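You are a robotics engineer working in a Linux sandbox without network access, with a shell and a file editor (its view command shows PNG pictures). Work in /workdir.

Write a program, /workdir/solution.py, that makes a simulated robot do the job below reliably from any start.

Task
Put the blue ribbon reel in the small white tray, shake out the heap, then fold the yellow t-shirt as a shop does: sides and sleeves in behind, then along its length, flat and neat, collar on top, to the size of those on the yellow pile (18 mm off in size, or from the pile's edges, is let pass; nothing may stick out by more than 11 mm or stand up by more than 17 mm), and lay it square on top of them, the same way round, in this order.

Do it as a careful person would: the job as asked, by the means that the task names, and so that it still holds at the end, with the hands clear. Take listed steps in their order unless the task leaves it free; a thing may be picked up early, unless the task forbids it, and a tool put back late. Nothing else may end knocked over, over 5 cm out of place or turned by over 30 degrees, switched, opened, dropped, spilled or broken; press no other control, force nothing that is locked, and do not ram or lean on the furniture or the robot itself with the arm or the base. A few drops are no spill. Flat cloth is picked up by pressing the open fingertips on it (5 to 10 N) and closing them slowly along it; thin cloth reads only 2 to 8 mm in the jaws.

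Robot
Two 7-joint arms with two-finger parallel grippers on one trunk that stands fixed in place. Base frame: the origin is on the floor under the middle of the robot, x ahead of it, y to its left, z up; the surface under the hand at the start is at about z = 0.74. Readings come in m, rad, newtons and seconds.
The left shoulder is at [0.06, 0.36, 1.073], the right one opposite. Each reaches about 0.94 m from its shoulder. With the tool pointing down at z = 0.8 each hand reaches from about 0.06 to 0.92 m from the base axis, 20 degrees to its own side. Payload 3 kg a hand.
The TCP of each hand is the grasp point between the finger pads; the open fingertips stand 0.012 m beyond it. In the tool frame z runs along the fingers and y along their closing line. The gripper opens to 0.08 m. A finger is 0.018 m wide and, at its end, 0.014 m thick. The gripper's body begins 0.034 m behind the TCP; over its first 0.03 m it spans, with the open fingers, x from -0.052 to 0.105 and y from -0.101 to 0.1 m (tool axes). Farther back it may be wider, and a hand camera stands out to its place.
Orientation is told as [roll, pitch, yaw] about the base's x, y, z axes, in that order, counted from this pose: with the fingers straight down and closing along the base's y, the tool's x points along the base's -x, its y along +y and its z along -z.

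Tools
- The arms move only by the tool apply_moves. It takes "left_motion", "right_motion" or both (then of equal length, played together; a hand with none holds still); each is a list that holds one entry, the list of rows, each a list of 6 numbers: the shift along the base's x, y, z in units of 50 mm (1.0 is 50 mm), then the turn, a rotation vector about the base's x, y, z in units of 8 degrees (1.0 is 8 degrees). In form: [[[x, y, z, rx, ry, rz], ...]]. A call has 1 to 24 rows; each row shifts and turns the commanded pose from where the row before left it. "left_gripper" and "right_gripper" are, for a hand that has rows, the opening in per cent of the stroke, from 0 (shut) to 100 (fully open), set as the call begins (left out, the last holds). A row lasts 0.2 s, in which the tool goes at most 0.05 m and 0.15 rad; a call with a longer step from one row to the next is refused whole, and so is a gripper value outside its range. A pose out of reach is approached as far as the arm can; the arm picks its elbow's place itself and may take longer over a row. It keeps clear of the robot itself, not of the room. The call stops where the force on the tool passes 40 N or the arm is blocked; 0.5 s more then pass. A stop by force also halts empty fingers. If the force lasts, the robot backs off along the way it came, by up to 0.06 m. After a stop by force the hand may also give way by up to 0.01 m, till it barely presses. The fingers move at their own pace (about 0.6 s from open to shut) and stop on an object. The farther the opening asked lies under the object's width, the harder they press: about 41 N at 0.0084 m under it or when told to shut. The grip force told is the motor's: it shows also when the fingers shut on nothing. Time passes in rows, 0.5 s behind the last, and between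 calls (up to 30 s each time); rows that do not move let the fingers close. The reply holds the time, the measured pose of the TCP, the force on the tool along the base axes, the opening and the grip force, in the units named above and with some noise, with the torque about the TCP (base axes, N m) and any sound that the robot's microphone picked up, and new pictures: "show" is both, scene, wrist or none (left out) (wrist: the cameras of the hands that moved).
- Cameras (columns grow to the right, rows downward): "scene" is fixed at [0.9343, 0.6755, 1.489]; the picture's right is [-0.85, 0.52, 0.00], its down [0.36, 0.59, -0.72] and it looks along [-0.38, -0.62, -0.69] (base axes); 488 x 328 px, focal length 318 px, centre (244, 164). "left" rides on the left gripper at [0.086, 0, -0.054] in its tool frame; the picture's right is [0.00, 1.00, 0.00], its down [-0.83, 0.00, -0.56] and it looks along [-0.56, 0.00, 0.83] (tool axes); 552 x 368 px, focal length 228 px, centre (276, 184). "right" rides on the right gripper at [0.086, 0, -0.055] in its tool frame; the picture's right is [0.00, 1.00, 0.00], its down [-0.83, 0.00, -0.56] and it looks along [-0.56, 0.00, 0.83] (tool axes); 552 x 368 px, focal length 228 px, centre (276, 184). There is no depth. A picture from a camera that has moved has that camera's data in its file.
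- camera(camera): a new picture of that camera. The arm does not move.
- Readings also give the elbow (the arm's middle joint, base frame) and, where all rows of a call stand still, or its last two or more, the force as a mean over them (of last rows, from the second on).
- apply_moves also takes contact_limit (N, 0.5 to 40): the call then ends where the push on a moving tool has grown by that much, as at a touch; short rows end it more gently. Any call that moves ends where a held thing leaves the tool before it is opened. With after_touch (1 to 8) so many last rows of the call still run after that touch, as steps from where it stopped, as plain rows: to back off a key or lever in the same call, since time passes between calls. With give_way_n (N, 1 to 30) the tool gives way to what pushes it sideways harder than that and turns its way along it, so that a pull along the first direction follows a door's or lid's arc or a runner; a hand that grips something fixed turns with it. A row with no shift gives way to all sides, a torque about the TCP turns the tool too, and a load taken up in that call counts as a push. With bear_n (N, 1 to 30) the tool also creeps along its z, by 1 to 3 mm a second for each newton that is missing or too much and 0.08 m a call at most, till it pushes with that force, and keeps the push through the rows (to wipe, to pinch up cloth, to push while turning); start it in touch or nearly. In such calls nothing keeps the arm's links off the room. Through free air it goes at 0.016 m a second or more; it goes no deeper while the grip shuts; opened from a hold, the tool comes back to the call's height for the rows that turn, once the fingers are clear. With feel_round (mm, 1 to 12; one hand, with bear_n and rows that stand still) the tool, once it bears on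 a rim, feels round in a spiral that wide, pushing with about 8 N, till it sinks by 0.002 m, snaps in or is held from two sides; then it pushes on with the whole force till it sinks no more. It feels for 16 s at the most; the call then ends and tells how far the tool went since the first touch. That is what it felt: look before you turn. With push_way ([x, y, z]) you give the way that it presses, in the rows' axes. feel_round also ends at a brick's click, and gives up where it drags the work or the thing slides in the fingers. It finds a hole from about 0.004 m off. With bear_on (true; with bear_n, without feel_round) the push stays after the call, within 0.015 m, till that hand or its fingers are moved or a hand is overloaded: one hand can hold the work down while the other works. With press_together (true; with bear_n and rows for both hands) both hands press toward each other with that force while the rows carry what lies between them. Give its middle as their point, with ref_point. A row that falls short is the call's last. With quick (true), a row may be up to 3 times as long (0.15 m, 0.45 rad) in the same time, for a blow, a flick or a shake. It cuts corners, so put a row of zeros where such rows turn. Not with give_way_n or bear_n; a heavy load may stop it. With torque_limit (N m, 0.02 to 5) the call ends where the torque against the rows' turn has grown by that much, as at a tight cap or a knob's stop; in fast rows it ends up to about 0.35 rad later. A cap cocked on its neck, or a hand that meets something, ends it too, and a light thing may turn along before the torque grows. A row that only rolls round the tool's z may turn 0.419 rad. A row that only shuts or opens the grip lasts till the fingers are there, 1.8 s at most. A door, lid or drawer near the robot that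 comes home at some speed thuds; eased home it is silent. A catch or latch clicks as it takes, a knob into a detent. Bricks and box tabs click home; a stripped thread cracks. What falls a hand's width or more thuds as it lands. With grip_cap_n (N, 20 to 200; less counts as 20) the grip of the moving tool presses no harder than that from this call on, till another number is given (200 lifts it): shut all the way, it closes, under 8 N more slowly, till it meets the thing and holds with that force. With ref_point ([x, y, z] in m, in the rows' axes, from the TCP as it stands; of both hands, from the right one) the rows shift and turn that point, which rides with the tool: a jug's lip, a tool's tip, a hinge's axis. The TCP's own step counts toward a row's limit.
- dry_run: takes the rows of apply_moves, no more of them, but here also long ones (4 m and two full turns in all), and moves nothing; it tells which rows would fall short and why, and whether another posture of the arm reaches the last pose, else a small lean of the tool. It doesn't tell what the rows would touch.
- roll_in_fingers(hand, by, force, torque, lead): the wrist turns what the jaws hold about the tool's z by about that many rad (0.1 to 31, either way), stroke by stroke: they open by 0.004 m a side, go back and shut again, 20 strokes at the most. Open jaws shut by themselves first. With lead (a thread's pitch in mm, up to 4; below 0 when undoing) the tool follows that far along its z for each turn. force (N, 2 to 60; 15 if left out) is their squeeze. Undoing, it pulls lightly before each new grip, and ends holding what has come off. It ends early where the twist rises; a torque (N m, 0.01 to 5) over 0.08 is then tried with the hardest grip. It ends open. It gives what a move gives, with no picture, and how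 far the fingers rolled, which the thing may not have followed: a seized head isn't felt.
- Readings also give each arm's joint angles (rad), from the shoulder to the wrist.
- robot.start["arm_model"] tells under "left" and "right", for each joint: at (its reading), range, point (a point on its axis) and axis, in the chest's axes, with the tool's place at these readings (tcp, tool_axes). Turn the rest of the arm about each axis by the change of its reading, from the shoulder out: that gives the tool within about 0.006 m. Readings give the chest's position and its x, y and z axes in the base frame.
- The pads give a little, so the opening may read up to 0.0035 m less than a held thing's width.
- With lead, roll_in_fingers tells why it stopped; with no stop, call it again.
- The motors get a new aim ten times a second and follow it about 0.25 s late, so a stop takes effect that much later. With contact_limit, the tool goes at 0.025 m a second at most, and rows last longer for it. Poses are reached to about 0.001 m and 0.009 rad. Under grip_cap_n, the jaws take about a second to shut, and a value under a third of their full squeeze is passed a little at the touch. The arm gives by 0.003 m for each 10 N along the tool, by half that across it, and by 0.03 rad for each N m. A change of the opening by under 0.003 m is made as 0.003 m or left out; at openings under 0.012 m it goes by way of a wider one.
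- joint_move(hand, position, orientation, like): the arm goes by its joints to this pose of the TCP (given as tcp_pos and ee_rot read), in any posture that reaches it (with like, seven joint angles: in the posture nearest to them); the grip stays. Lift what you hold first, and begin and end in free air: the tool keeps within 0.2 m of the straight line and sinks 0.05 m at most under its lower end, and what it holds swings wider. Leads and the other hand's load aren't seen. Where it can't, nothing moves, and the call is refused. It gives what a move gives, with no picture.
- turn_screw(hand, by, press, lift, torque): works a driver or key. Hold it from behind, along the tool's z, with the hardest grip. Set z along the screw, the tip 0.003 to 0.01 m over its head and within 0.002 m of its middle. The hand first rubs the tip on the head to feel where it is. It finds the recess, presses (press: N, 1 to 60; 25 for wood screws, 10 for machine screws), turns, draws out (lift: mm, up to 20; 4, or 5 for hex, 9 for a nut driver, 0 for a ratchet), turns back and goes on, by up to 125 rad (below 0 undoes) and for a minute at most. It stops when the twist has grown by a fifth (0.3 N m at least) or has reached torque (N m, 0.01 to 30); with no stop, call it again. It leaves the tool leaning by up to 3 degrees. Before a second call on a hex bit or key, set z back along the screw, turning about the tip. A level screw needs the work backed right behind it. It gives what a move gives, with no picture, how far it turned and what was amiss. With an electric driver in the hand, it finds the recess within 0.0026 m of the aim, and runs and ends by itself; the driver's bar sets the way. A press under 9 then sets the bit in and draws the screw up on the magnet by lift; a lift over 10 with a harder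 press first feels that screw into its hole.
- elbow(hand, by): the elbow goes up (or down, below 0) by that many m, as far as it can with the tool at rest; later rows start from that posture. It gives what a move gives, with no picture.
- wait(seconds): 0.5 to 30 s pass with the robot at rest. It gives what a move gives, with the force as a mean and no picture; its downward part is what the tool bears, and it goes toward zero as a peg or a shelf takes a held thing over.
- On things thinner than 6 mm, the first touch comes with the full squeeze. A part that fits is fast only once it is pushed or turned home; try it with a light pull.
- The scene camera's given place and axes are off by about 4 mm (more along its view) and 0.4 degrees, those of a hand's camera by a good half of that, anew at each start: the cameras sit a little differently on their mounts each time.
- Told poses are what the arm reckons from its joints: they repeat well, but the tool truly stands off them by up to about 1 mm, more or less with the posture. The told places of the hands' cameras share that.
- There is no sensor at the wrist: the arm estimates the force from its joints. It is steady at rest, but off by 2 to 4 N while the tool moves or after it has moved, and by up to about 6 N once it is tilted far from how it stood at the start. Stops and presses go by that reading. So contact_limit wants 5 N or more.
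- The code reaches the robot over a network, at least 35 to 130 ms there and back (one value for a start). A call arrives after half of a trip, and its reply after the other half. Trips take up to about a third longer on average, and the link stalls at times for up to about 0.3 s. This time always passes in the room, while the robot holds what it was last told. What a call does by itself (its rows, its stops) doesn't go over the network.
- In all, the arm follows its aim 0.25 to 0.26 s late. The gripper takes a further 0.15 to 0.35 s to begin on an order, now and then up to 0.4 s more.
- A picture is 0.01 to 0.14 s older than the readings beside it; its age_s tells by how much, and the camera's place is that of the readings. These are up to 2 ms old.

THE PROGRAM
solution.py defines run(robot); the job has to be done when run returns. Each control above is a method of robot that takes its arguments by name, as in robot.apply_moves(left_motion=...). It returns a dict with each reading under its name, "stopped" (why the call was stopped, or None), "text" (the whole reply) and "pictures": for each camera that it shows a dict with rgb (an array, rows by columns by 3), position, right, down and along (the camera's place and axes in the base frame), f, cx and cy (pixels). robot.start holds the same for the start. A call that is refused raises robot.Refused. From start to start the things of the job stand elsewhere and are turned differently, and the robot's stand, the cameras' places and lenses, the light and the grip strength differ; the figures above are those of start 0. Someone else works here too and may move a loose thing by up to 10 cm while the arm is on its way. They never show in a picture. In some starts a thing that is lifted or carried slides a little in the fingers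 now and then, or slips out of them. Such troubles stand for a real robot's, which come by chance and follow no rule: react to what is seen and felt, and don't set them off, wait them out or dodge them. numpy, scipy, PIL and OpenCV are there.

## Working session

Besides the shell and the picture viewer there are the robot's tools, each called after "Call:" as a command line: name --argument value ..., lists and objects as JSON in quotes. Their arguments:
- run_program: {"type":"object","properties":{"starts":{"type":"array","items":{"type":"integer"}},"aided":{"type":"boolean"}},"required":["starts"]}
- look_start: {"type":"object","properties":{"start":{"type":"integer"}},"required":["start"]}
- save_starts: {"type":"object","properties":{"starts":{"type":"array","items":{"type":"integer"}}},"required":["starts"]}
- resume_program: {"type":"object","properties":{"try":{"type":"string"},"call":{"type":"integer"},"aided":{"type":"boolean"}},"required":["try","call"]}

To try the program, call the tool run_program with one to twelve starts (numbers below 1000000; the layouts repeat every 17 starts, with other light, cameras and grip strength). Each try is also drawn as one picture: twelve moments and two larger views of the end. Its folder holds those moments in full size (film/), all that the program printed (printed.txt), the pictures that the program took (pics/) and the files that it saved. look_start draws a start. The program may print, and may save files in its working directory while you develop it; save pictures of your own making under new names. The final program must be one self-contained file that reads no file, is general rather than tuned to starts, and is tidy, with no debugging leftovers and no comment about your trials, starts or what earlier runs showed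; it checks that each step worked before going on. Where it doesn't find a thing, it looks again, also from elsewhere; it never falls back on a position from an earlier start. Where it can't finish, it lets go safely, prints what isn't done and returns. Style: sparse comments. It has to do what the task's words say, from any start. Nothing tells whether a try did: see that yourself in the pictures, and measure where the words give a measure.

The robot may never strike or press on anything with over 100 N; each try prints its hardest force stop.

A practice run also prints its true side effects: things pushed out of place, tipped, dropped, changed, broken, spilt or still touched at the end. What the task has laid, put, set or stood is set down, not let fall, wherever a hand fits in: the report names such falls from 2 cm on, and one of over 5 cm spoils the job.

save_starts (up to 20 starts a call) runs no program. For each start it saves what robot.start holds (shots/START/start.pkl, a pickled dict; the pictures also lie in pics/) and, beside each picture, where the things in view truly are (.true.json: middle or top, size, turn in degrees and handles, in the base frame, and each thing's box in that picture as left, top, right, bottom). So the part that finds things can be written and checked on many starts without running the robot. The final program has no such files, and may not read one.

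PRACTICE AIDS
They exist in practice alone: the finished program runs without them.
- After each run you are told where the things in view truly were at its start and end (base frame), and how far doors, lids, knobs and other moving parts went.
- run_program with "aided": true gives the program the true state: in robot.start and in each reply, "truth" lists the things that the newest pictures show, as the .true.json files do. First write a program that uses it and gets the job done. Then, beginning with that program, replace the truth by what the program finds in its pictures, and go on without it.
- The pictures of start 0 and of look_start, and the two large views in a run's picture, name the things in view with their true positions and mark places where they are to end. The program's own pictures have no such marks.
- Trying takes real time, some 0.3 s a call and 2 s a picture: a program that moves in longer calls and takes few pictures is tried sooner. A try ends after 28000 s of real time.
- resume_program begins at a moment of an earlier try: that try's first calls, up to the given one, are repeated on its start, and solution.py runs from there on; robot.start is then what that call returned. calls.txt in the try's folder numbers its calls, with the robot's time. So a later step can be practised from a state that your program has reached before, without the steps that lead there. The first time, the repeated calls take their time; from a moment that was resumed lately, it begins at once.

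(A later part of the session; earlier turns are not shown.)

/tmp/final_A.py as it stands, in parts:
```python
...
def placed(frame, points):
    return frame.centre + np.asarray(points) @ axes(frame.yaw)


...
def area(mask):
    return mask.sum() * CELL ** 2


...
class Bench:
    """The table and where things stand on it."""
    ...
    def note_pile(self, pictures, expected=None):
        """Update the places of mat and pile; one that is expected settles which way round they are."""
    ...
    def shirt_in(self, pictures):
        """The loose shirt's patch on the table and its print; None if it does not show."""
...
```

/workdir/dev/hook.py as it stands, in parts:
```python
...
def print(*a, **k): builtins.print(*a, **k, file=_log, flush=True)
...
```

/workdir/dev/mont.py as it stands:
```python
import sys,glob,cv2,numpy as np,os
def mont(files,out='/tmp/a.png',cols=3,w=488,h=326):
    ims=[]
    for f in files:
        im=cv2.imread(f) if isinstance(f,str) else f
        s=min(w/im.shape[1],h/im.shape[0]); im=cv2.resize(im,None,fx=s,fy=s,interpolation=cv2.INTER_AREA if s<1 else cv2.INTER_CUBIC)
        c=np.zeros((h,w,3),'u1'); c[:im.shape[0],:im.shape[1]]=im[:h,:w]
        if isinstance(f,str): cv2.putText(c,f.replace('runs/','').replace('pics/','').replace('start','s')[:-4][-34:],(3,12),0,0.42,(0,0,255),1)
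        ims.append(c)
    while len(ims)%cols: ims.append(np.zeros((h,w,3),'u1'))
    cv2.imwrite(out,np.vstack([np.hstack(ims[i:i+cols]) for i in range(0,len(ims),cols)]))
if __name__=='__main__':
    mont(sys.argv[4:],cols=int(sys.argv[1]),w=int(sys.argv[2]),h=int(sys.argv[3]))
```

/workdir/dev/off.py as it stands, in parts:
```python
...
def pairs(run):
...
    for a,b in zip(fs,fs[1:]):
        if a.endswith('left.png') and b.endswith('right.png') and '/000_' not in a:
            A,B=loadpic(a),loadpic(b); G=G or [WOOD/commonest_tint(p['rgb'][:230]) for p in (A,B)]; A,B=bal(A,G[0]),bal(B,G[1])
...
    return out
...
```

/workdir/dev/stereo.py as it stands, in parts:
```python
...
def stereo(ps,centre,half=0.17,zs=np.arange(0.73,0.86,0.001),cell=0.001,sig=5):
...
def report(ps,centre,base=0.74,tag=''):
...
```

View /tmp/b.png

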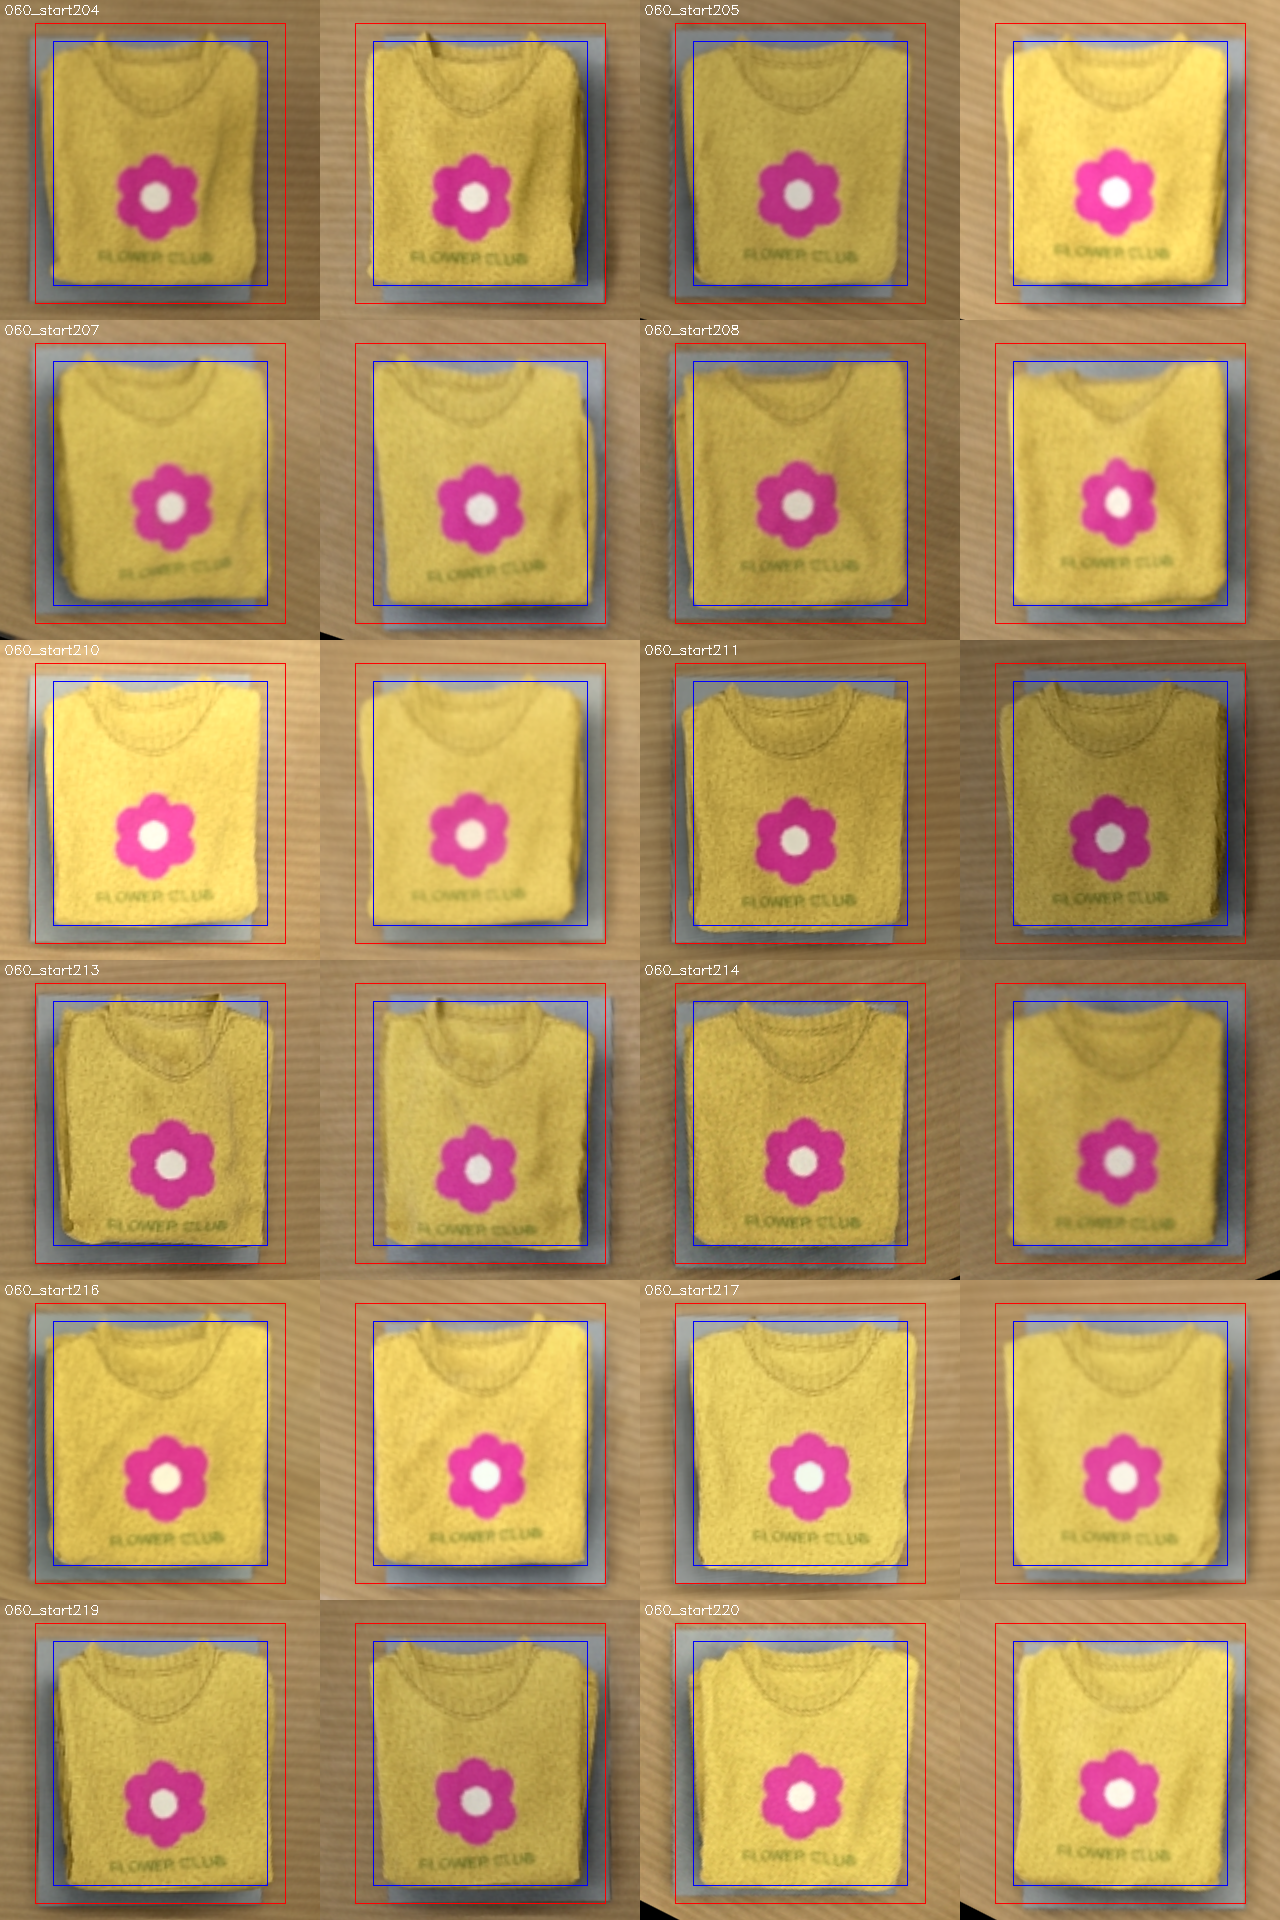

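```bash
cd /workdir; cat dev/stereo.py | head -70; for r in 207 210 211 214 216; do echo == $r; python3 - <<E
import sys
sys.argv=['x']
exec(open('/workdir/dev/off.py').read())
P=pairs('060_start$r'); b=Bench(None); b.near=0.25; b.left=0.8; out=[]
for n,ps in P:
    if b.note_pile(ps):
        s=b.shirt_in(ps); out.append('%s:%s@%d'%(n,'-' if s is None else '%.3f'%area(s[0]),b.mat.yaw))
    else: out.append(n+':nopile')
print(' '.join(out))
E
done
```

```text
import sys; sys.path.insert(0,'/workdir/dev')
import numpy as np, cv2
from util import loadpic
def warp(p,X,Y,z):
    off=np.dstack([X,Y,np.broadcast_to(z,X.shape)])-p['position']; d=off@p['along']
    c=p['cx']+p['f']*(off@p['right'])/d-0.5; r=p['cy']+p['f']*(off@p['down'])/d-0.5
    return c.astype('f4'),r.astype('f4')
def stereo(ps,centre,half=0.17,zs=np.arange(0.73,0.86,0.001),cell=0.001,sig=5):
    a=np.arange(half,-half,-cell); X,Y=np.meshgrid(centre[0]+a,centre[1]+a,indexing='ij')
    gs=[]
    for p in ps:
        g=np.log(p['rgb'].astype('f4')+4); g=cv2.GaussianBlur(g,(0,0),0.6)-cv2.GaussianBlur(g,(0,0),3); gs.append(g[...,0]+g[...,1])
    vol=[]
    for z in zs:
        w=[cv2.remap(g,*warp(p,X,Y,z),cv2.INTER_LINEAR) for g,p in zip(gs,ps)]; s=0;n=0
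        B=lambda x: cv2.GaussianBlur(x,(0,0),sig); v=[B(x*x) for x in w]
        for i in range(len(w)):
            for j in range(i): s=s+B(w[i]*w[j])/np.sqrt(v[i]*v[j]+1e-9); n+=1
        vol.append(s/n)
    vol=np.array(vol); H=zs[vol.argmax(0)].astype('f4'); H=cv2.medianBlur(H,5); q=vol.max(0)
    rgb=np.mean([cv2.remap(p['rgb'],*warp(p,X,Y,H),cv2.INTER_LINEAR) for p in ps],0).astype('u1')
    return X,Y,H,q,rgb
def report(ps,centre,base=0.74,tag=''):
    X,Y,H,q,rgb=stereo(ps,centre,zs=np.arange(base-0.012,base+0.06,0.001))
    l=np.log(rgb.astype('f4')+4); warm=l[...,1]-l[...,2]; green=l[...,1]-l[...,0]
    m=((np.minimum(warm+2*green,warm-0.2)>0.21)|((warm<0)&(green<-0.45)))&(q>0.35)
    m=cv2.erode(cv2.morphologyEx(m.astype('u1'),cv2.MORPH_CLOSE,np.ones((5,5))),np.ones((5,5)))>0
    h=(H[m]-base)*1000; txt=tag+' h p10/50/75/90/99 %s'%np.round(np.percentile(h,[10,50,75,90,99])).astype(int)
    print(txt)
    col=cv2.applyColorMap(np.clip((H-base)/0.045*255,0,255).astype('u1'),cv2.COLORMAP_JET); col[q<0.35]=0
    im=np.hstack([rgb[...,::-1],col]).copy(); cv2.putText(im,txt,(4,14),0,0.45,(255,255,255),1)
    return im
if __name__=='__main__':
    ps=[loadpic(f) for f in sys.argv[4:]]
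    im=report(ps,np.array([float(sys.argv[1]),float(sys.argv[2])]),float(sys.argv[3]))
    cv2.imwrite('/tmp/a.png',cv2.resize(im,None,fx=2,fy=2))
== 207
003:0.037@17 028:0.034@17 047:0.031@17 060:0.020@-81 066:0.027@-81 084:0.039@-81 101:0.057@-81 121:0.134@-81 138:0.164@-81 156:0.121@-82 174:0.139@-81 194:0.136@-82 206:0.094@-82 214:0.097@-83 245:-@-83 249:-@-83 274:0.030@-83 288:0.063@-83 305:0.088@-83 324:0.142@-83 346:0.133@-83 373:0.134@-83 388:0.089@-83 396:0.091@-80 425:-@-80 428:-@-80 439:-@18
== 210
003:0.027@0 027:0.033@0 036:0.036@0 050:0.033@83 054:0.033@83 073:0.063@83 094:0.123@83 110:0.158@83 126:0.160@83 145:0.127@83 168:0.130@83 187:0.133@83 198:0.084@83 203:0.084@83 220:0.054@83 238:0.080@83 255:0.117@83 275:0.108@83 292:0.141@83 308:0.133@83 320:0.094@83 328:0.095@86 358:-@86 362:-@86 382:0.030@83 385:0.029@83 399:0.055@83 415:0.105@83 433:0.130@83 448:0.156@83 466:0.124@83 481:0.134@83 500:0.138@83 514:0.094@83 522:0.093@82 549:-@82 552:-@82 560:-@1
== 211
003:0.038@-9 007:0.041@-9 032:0.033@-9 045:0.037@83 049:0.034@83 069:0.072@83 089:0.133@83 107:0.168@83 127:0.128@83 147:0.135@83 167:0.139@82 180:0.096@82 189:0.097@82 220:-@82 223:-@81 246:0.032@82 255:0.033@83 258:0.034@83 272:0.055@83 290:0.075@83 308:0.100@83 325:0.131@83 341:0.157@83 359:0.127@83 377:0.134@83 391:0.138@82 404:0.097@83 412:0.097@82 446:-@82 449:-@82 470:0.025@83 473:0.026@83 487:0.050@83 500:0.070@83 521:0.107@83 538:0.131@83 553:0.165@83 569:0.124@83 586:0.134@82 597:0.093@83 606:0.093@82 633:-@82 636:-@82 658:0.028@82 666:0.028@83 669:0.027@83 683:0.069@83 699:0.097@83 717:0.150@83 733:0.126@83 749:0.143@83 766:0.126@82 784:0.133@83 798:0.138@82 809:0.096@82 817:0.097@82 845:-@82 848:-@82 870:0.029@83 873:0.029@82 886:0.073@82 902:0.092@82 921:0.073@82 936:0.071@82 953:0.102@82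 969:0.123@82 986:0.136@82 1001:0.164@82 1016:0.127@82 1032:0.135@82 1047:0.139@82 1062:0.096@82 1070:0.097@83 1098:-@83 1102:-@83 1110:-@-7
== 214
003:0.042@-22 027:0.039@-23 037:0.028@13 049:0.022@83 054:0.039@83 072:0.067@83 092:0.111@83 109:0.148@83 128:0.129@83 148:0.174@83 165:0.133@83 181:0.141@83 193:0.095@83 202:0.096@81 232:-@82 235:-@81 258:0.029@83 261:0.026@83 276:0.056@83 294:0.083@83 312:0.088@83 326:0.069@83 342:0.098@83 359:0.084@83 374:0.078@83 394:0.068@83 409:0.083@83 425:0.086@83 442:0.145@83 456:0.170@83 472:0.129@83 487:0.141@83 492:0.141@83 506:0.140@83 522:0.141@83 532:0.096@83 541:0.096@80 569:-@80 572:-@80 580:-@16 588:-@-22
== 216
003:0.028@18 007:0.028@18 031:0.029@18 040:0.032@-13 051:0.034@-80 054:0.028@-80 075:0.054@-80 095:0.128@-80 113:0.165@-80 134:0.124@-80 152:0.136@-80 169:0.095@-81 177:0.097@-82 210:-@-82 213:-@-82 244:0.051@-82 248:0.051@-82 262:0.063@-82 279:0.086@-82 298:0.135@-82 316:0.135@-82 334:0.099@-82 350:0.110@-82 365:0.073@-82 382:0.109@-82 399:0.127@-82 419:0.133@-83 432:0.098@-83 439:0.098@-83 470:-@-82 473:-@-82 480:-@-13 489:-@15
```

```bash
cd /workdir; md5sum solution.py /tmp/final_A.py; wc -l solution.py; ls; ls dev; sed -n 1,80p dev/stereo.py; sed -n 1,60p dev/off.py
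```

```text
8a77a680175c1c892c100a0409c74c2a  solution.py
8a77a680175c1c892c100a0409c74c2a  /tmp/final_A.py
1499 solution.py
dev
pics
runs
shots
solution.py
src
start0
build.sh
cal.py
cmpwb.py
col.py
col2.py
col3.py
col4.py
e12.py
e14.py
e16.py
e17.py
e18.py
e19.py
e20.py
e21.py
e22.py
e23.py
e24.py
e25.py
e26.py
e27.py
e29.py
e32.py
e34.py
e36.py
e37.py
e38.py
e39.py
e41.py
e42.py
e43.py
e44.py
e45.py
e46.py
e47.py
e50.py
ed.py
final_eval.py
force.py
full.py
gaps.py
hook.py
kin.py
lib0.py
lim.py
mont.py
off.py
old
pilesize.py
pk.py
plans.py
plans2.py
pol.py
pol2.py
pol3.py
prefold.py
prof.py
pv.py
pv2.py
r.py
room.py
room2.py
room3.py
show.sh
skew.py
stereo.py
strips.py
sum.sh
sum2.sh
t_survey.py
tan2.py
tmap.py
tmap2.py
tmap3.py
top.py
trace.py
util.py
x1.py
x2.py
x3.py
x36.py
x41.py
x57.py
x58.py
import sys; sys.path.insert(0,'/workdir/dev')
import numpy as np, cv2
from util import loadpic
def warp(p,X,Y,z):
    off=np.dstack([X,Y,np.broadcast_to(z,X.shape)])-p['position']; d=off@p['along']
    c=p['cx']+p['f']*(off@p['right'])/d-0.5; r=p['cy']+p['f']*(off@p['down'])/d-0.5
    return c.astype('f4'),r.astype('f4')
def stereo(ps,centre,half=0.17,zs=np.arange(0.73,0.86,0.001),cell=0.001,sig=5):
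    a=np.arange(half,-half,-cell); X,Y=np.meshgrid(centre[0]+a,centre[1]+a,indexing='ij')
    gs=[]
    for p in ps:
        g=np.log(p['rgb'].astype('f4')+4); g=cv2.GaussianBlur(g,(0,0),0.6)-cv2.GaussianBlur(g,(0,0),3); gs.append(g[...,0]+g[...,1])
    vol=[]
    for z in zs:
        w=[cv2.remap(g,*warp(p,X,Y,z),cv2.INTER_LINEAR) for g,p in zip(gs,ps)]; s=0;n=0
        B=lambda x: cv2.GaussianBlur(x,(0,0),sig); v=[B(x*x) for x in w]
        for i in range(len(w)):
            for j in range(i): s=s+B(w[i]*w[j])/np.sqrt(v[i]*v[j]+1e-9); n+=1
        vol.append(s/n)
    vol=np.array(vol); H=zs[vol.argmax(0)].astype('f4'); H=cv2.medianBlur(H,5); q=vol.max(0)
    rgb=np.mean([cv2.remap(p['rgb'],*warp(p,X,Y,H),cv2.INTER_LINEAR) for p in ps],0).astype('u1')
    return X,Y,H,q,rgb
def report(ps,centre,base=0.74,tag=''):
    X,Y,H,q,rgb=stereo(ps,centre,zs=np.arange(base-0.012,base+0.06,0.001))
    l=np.log(rgb.astype('f4')+4); warm=l[...,1]-l[...,2]; green=l[...,1]-l[...,0]
    m=((np.minimum(warm+2*green,warm-0.2)>0.21)|((warm<0)&(green<-0.45)))&(q>0.35)
    m=cv2.erode(cv2.morphologyEx(m.astype('u1'),cv2.MORPH_CLOSE,np.ones((5,5))),np.ones((5,5)))>0
    h=(H[m]-base)*1000; txt=tag+' h p10/50/75/90/99 %s'%np.round(np.percentile(h,[10,50,75,90,99])).astype(int)
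    print(txt)
    col=cv2.applyColorMap(np.clip((H-base)/0.045*255,0,255).astype('u1'),cv2.COLORMAP_JET); col[q<0.35]=0
    im=np.hstack([rgb[...,::-1],col]).copy(); cv2.putText(im,txt,(4,14),0,0.45,(255,255,255),1)
    return im
if __name__=='__main__':
    ps=[loadpic(f) for f in sys.argv[4:]]
    im=report(ps,np.array([float(sys.argv[1]),float(sys.argv[2])]),float(sys.argv[3]))
    cv2.imwrite('/tmp/a.png',cv2.resize(im,None,fx=2,fy=2))
import sys,json,pickle,time,glob,os,re; sys.path.insert(0,'/workdir/dev')
from util import loadpic
from mont import mont
exec(''.join(open(f).read() for f in sorted(glob.glob('/workdir/src/*.py'))))
def bal(p,g): return dict(p,raw=p['rgb'],rgb=p['rgb']*g,white=g)
def pairs(run):
    fs=sorted(glob.glob(f'/workdir/runs/{run}/pics/*.png'),key=lambda f:int(os.path.basename(f).split('_')[0])); out=[]; G=None
    for a,b in zip(fs,fs[1:]):
        if a.endswith('left.png') and b.endswith('right.png') and '/000_' not in a:
            A,B=loadpic(a),loadpic(b); G=G or [WOOD/commonest_tint(p['rgb'][:230]) for p in (A,B)]; A,B=bal(A,G[0]),bal(B,G[1])
            if A['position'][2]>1.2 and B['position'][2]>1.2: out.append((os.path.basename(a).split('_')[0],[A,B]))
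    return out
def fake(pictures):
    job=Job.__new__(Job); f=[x for x in map(find_pile,pictures) if x]
    job.mat,job.pile=min(f,key=lambda found: np.abs(found[0].size - MAT_SIZE).sum()) if f else (None,Box(np.array([0.5,0.9]),0,np.array([.2,.2])))
    return job
def draw(tag,pictures,marks=(),lines=(),z=TABLE+0.004,crop=(30,440,400,800)):
    maps=[Map(p,z) for p in pictures]; w=sum(m.seen[...,None]*1.0 for m in maps)
    im=np.ascontiguousarray((sum(m.rgb*m.seen[...,None] for m in maps)/np.maximum(w,1)).clip(0,255).astype('u1'))
    for l,c in zip(lines,[(0,0,255),(255,0,0),(0,150,0),(0,0,0)]): cv2.polylines(im,[np.round(cells(l)).astype('i4')],True,c,1)
    for p in marks: cv2.circle(im,tuple(np.round(cells(p[:2])).astype(int).tolist()),4,(255,0,0),-1)
    im=im[crop[0]:crop[1],crop[2]:crop[3]][::-1,::-1].copy(); cv2.putText(im,tag,(4,14),0,0.45,(255,255,255),1)
    return im[...,::-1].copy()
```

```bash
cd /workdir; cat dev/final_eval.py; ls -d */060* 2>/dev/null
```

```text
exec(open('/workdir/dev/off.py').read())
import stereo as ST
a=np.arange(0.16,-0.16,-0.001); U,V=np.meshgrid(a,a,indexing='ij')
def yel(p,Q,z):
    rgb=cv2.remap(cv2.GaussianBlur(p['rgb'].astype('f4'),(0,0),0.7),*ST.warp(p,Q[...,0],Q[...,1],z),cv2.INTER_LINEAR); L=np.log(rgb+4); w=L[...,1]-L[...,2]; g=L[...,1]-L[...,0]
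    return (np.minimum(w+2*g,w-0.2)>0.21)|((w<0.3)&(g<-0.3))
rows=[]
for run in sys.argv[2:]:
    P=pairs(run); ps=P[-1][1]
    b=Bench(None); b.note_pile(ps); Q=placed(b.mat,np.dstack([U,V]))
    m=np.all([yel(p,Q,0.803) for p in ps],0)
    m=cv2.morphologyEx(m.astype('u1'),cv2.MORPH_OPEN,np.ones((3,3)))
    c=max(cv2.findContours(m,cv2.RETR_EXTERNAL,cv2.CHAIN_APPROX_NONE)[0],key=cv2.contourArea)[:,0]; X=np.c_[a[c[:,1]],a[c[:,0]]]*1000
    W=[int(np.ptp(X[np.abs(X[:,0]-u)<2,1])) for u in (-100,-50,0,50,80)]
    print(run,'ext',X.min(0).round(),X.max(0).round(),'size',np.ptp(X,axis=0).round(),'widths',W)
    ims=[cv2.remap(p['rgb'].astype('f4'),*ST.warp(p,Q[...,0],Q[...,1],0.805),cv2.INTER_LINEAR).clip(0,255).astype('u1')[...,::-1].copy() for p in ps]
    for im in ims:
        for mm,col in ((0,(255,0,0)),(18,(0,0,255))): cv2.rectangle(im,(160-107-mm,163-122-mm),(160+107+mm,163+122+mm),col,1)
    im=np.hstack(ims).copy(); cv2.putText(im,run,(4,14),0,0.45,(255,255,255),1); rows.append(im)
if len(rows)%2: rows.append(0*rows[0])
cv2.imwrite(sys.argv[1],np.vstack([np.hstack(rows[i:i+2]) for i in range(0,len(rows),2)]))
runs/060_start204
runs/060_start205
runs/060_start207
runs/060_start208
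runs/060_start210
runs/060_start211
runs/060_start213
runs/060_start214
runs/060_start216
runs/060_start217
runs/060_start219
runs/060_start220
```

```bash
cd /workdir; cat > /tmp/h.py <<'E'
exec(open('/workdir/dev/off.py').read())
import stereo as ST
rows=[]
for s in (204,205,207,208,210,211,213,214,216,217,219,220):
    run=f'060_start{s}'
    ps=pairs(run)[-1][1]
    b=Bench(None); b.note_pile(ps)
    c=placed(b.mat,np.zeros(2))
    ps=[dict(p,rgb=p['rgb'].clip(0,255).astype('u1')) for p in ps]
    rows.append(ST.report(ps,np.array(c).ravel()[:2],base=0.789,tag=str(s)))
cv2.imwrite('/tmp/a.png',np.vstack([np.hstack(rows[i:i+3]) for i in range(0,12,3)]))
E
python3 /tmp/h.py
```

```text
204 h p10/50/75/90/99 [13 20 23 25 40]
205 h p10/50/75/90/99 [15 22 25 28 33]
207 h p10/50/75/90/99 [-7 23 30 38 59]
208 h p10/50/75/90/99 [ 6 16 21 30 55]
210 h p10/50/75/90/99 [17 23 25 27 35]
211 h p10/50/75/90/99 [-7 23 27 30 54]
213 h p10/50/75/90/99 [16 28 38 46 59]
214 h p10/50/75/90/99 [13 22 25 27 34]
216 h p10/50/75/90/99 [ 7 17 20 23 46]
217 h p10/50/75/90/99 [20 26 29 32 35]
219 h p10/50/75/90/99 [13 28 31 35 56]
220 h p10/50/75/90/99 [14 21 24 27 46]
```

View /tmp/a.png

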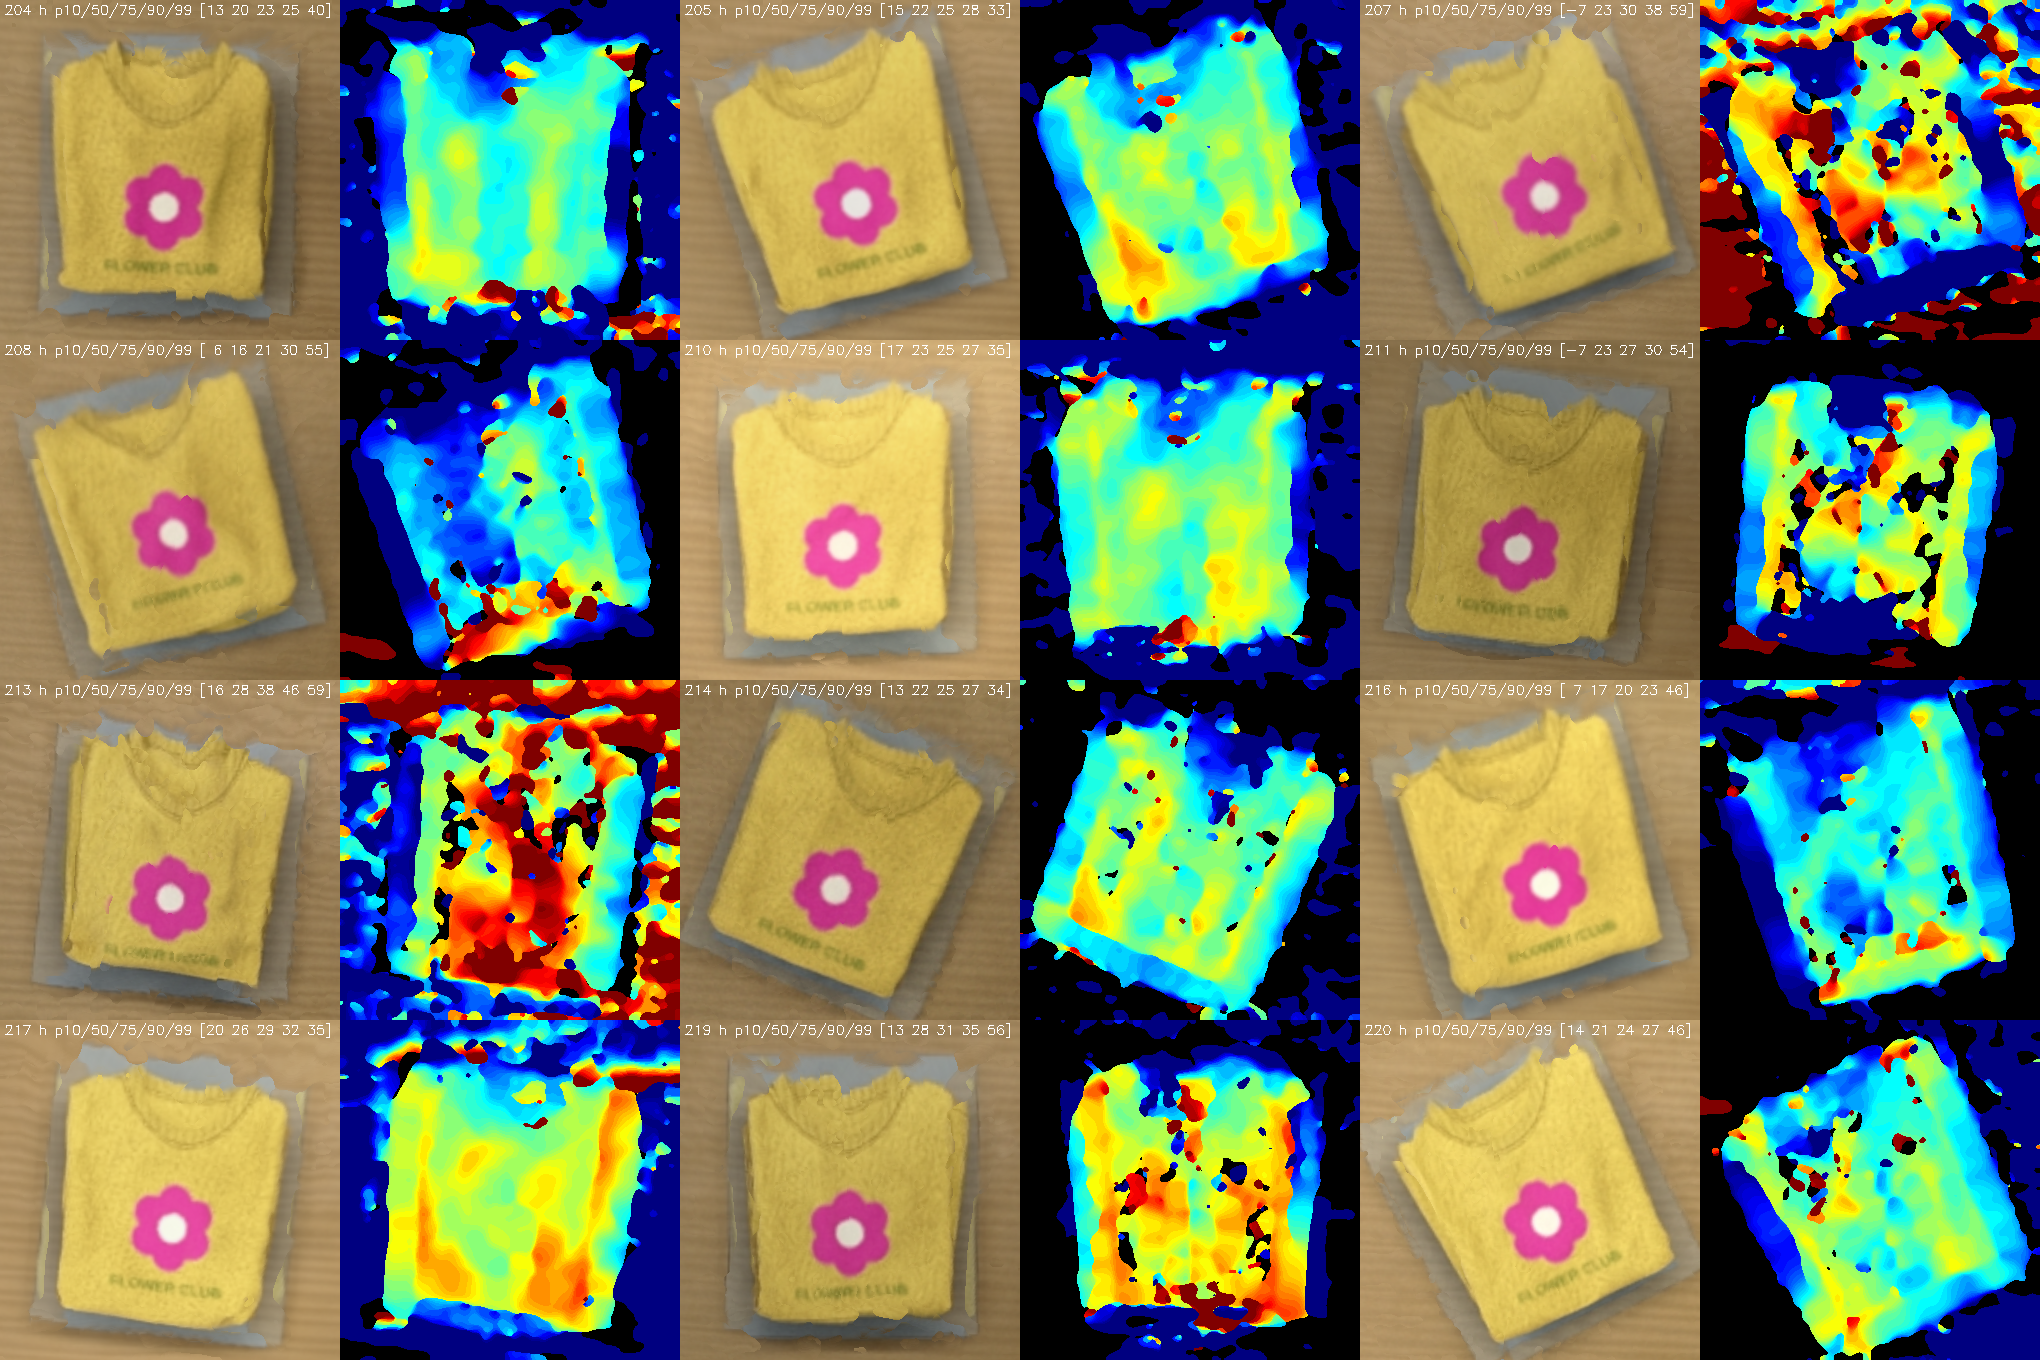

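```bash
cd /workdir; md5sum solution.py; ls runs/060_start213 runs/060_start207; tail -20 runs/060_start213/printed.txt; tail -20 runs/060_start207/printed.txt
```

```text
8a77a680175c1c892c100a0409c74c2a  solution.py
runs/060_start207:
calls.txt
film
film.png
pics
printed.txt
solution.py

runs/060_start213:
calls.txt
film
film.png
pics
printed.txt
solution.py
Trying the reel again: a move was stopped: stopped in row 2 (right hand): the held thing left the tool; the commanded pose is now the measured one
Folding the shirt again: the shirt does not lie square on the pile
```

```bash
cd /workdir; cat > /tmp/h2.py <<'E'
exec(open('/workdir/dev/off.py').read())
import stereo as ST
from multiprocessing import Pool
cv2.setNumThreads(1)
def one(s):
    run=f'060_start{s}'
    ps=pairs(run)[-1][1]
    b=Bench(None); b.note_pile(ps)
    c=np.array(placed(b.mat,np.zeros(2))).ravel()[:2]
    ps=[dict(p,rgb=p['rgb'].clip(0,255).astype('u1')) for p in ps]
    base=ps[1]['position']-ps[0]['position']; base/=np.linalg.norm(base)
    across=np.cross(base,[0,0,1]); across/=np.linalg.norm(across)
    def moved(d,t):
        R=cv2.Rodrigues(np.array([0,0,t]))[0]; o=np.r_[c,0]
        p=ps[1]
        return [ps[0],dict(p,position=R@(p['position']-o)+o+across*d,right=R@p['right'],down=R@p['down'],along=R@p['along'])]
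    def score(d,t):
        return ST.stereo(moved(d,t),c,half=0.1,zs=np.arange(0.79,0.845,0.002),cell=0.0015,sig=4)[3].mean()
    d=max(np.arange(-0.008,0.0081,0.001),key=lambda d:score(d,0))
    t=max(np.arange(-0.016,0.0161,0.004),key=lambda t:score(d,t))
    d=max(d+np.arange(-0.001,0.0011,0.0005),key=lambda d:score(d,t))
    X,Y,H,q,rgb=ST.stereo(moved(d,t),c,zs=np.arange(0.777,0.86,0.001))
    l=np.log(rgb.astype('f4')+4); warm=l[...,1]-l[...,2]; green=l[...,1]-l[...,0]
    m=(np.minimum(warm+2*green,warm-0.2)>0.21)|((warm<0.3)&(green<-0.3))
    m=cv2.morphologyEx(m.astype('u1'),cv2.MORPH_CLOSE,np.ones((15,15)))
    m=(cv2.erode(m,np.ones((15,15)))>0)&(q>0.55)
    h=(H[m]-0.789)*1000; p=np.percentile(h,[10,50,90,99])
    txt='%d d%.1f  p10/50/90/99 %s  above median %d'%(s,d*1000,np.round(p).astype(int),round(p[3]-p[1]))
    col=cv2.applyColorMap(np.clip((H-0.789)/0.045*255,0,255).astype('u1'),cv2.COLORMAP_JET); col[q<0.55]=0
    im=np.hstack([rgb[...,::-1],col]).copy(); cv2.putText(im,txt,(4,14),0,0.45,(255,255,255),1)
    return txt+'  q %.2f cover %d'%(q[m].mean(),m.sum()),im
with Pool(4) as P: res=P.map(one,(204,205,207,208,210,211,213,214,216,217,219,220))
for t,_ in res: print(t)
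rows=[r[1] for r in res]
cv2.imwrite('/tmp/a.png',np.vstack([np.hstack(rows[i:i+3]) for i in range(0,12,3)]))
E
time python3 /tmp/h2.py
```

```text
multiprocessing.pool.RemoteTraceback: 
"""
Traceback (most recent call last):
  File "/tmp/h2.py", line 19, in one
    d=max(np.arange(-0.008,0.0081,0.001),key=lambda d:score(d,0))
  File "/tmp/h2.py", line 19, in <lambda>
    d=max(np.arange(-0.008,0.0081,0.001),key=lambda d:score(d,0))
                                                      ~~~~~^^^^^
  File "/tmp/h2.py", line 18, in score
    return ST.stereo(moved(d,t),c,half=0.1,zs=np.arange(0.79,0.845,0.002),cell=0.0015,sig=4)[3].mean()
                     ~~~~~^^^^^
  File "/tmp/h2.py", line 14, in moved
    R=cv2.Rodrigues(np.array([0,0,t]))[0]; o=np.r_[c,0]
      ~~~~~~~~~~~~~^^^^^^^^^^^^^^^^^^^
cv2.error: OpenCV(4.12.0) /io/opencv/modules/calib3d/src/calibration_base.cpp:151: error: (-210:Unsupported format or combination of formats) The matrices must have 32f or 64f data type in function 'Rodrigues'

"""

The above exception was the direct cause of the following exception:

Traceback (most recent call last):
  File "/tmp/h2.py", line 32, in <module>
    with Pool(4) as P: res=P.map(one,(204,205,207,208,210,211,213,214,216,217,219,220))
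                           ~~~~~^^^^^^^^^^^^^^^^^^^^^^^^^^^^^^^^^^^^^^^^^^^^^^^^^^^^^^^
cv2.error: OpenCV(4.12.0) /io/opencv/modules/calib3d/src/calibration_base.cpp:151: error: (-210:Unsupported format or combination of formats) The matrices must have 32f or 64f data type in function 'Rodrigues'


real	0m7.908s
user	0m11.635s
sys	0m2.501s
```

```bash
cd /workdir; sed -i 's/np.array(\[0,0,t\])/np.array([0.,0.,t])/' /tmp/h2.py; time python3 /tmp/h2.py
```

```text
204 d0.0  p10/50/90/99 [16 21 25 31]  above median 10  q 0.89 cover 42590
205 d1.5  p10/50/90/99 [17 22 28 32]  above median 10  q 0.90 cover 41901
207 d-4.5  p10/50/90/99 [17 27 33 37]  above median 10  q 0.86 cover 40128
208 d3.0  p10/50/90/99 [ 9 15 23 46]  above median 31  q 0.86 cover 43533
210 d0.5  p10/50/90/99 [18 23 27 29]  above median 6  q 0.89 cover 41095
211 d3.0  p10/50/90/99 [18 24 28 31]  above median 7  q 0.89 cover 42683
213 d-3.0  p10/50/90/99 [22 29 41 44]  above median 15  q 0.83 cover 39567
214 d1.5  p10/50/90/99 [17 23 27 31]  above median 8  q 0.81 cover 38634
216 d2.5  p10/50/90/99 [11 17 21 24]  above median 7  q 0.90 cover 43777
217 d0.0  p10/50/90/99 [22 26 32 35]  above median 9  q 0.89 cover 41504
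219 d2.5  p10/50/90/99 [22 28 32 38]  above median 10  q 0.88 cover 42064
220 d2.5  p10/50/90/99 [15 21 26 28]  above median 7  q 0.89 cover 40784
real	0m19.070s
user	0m34.805s
sys	0m1.961s
```

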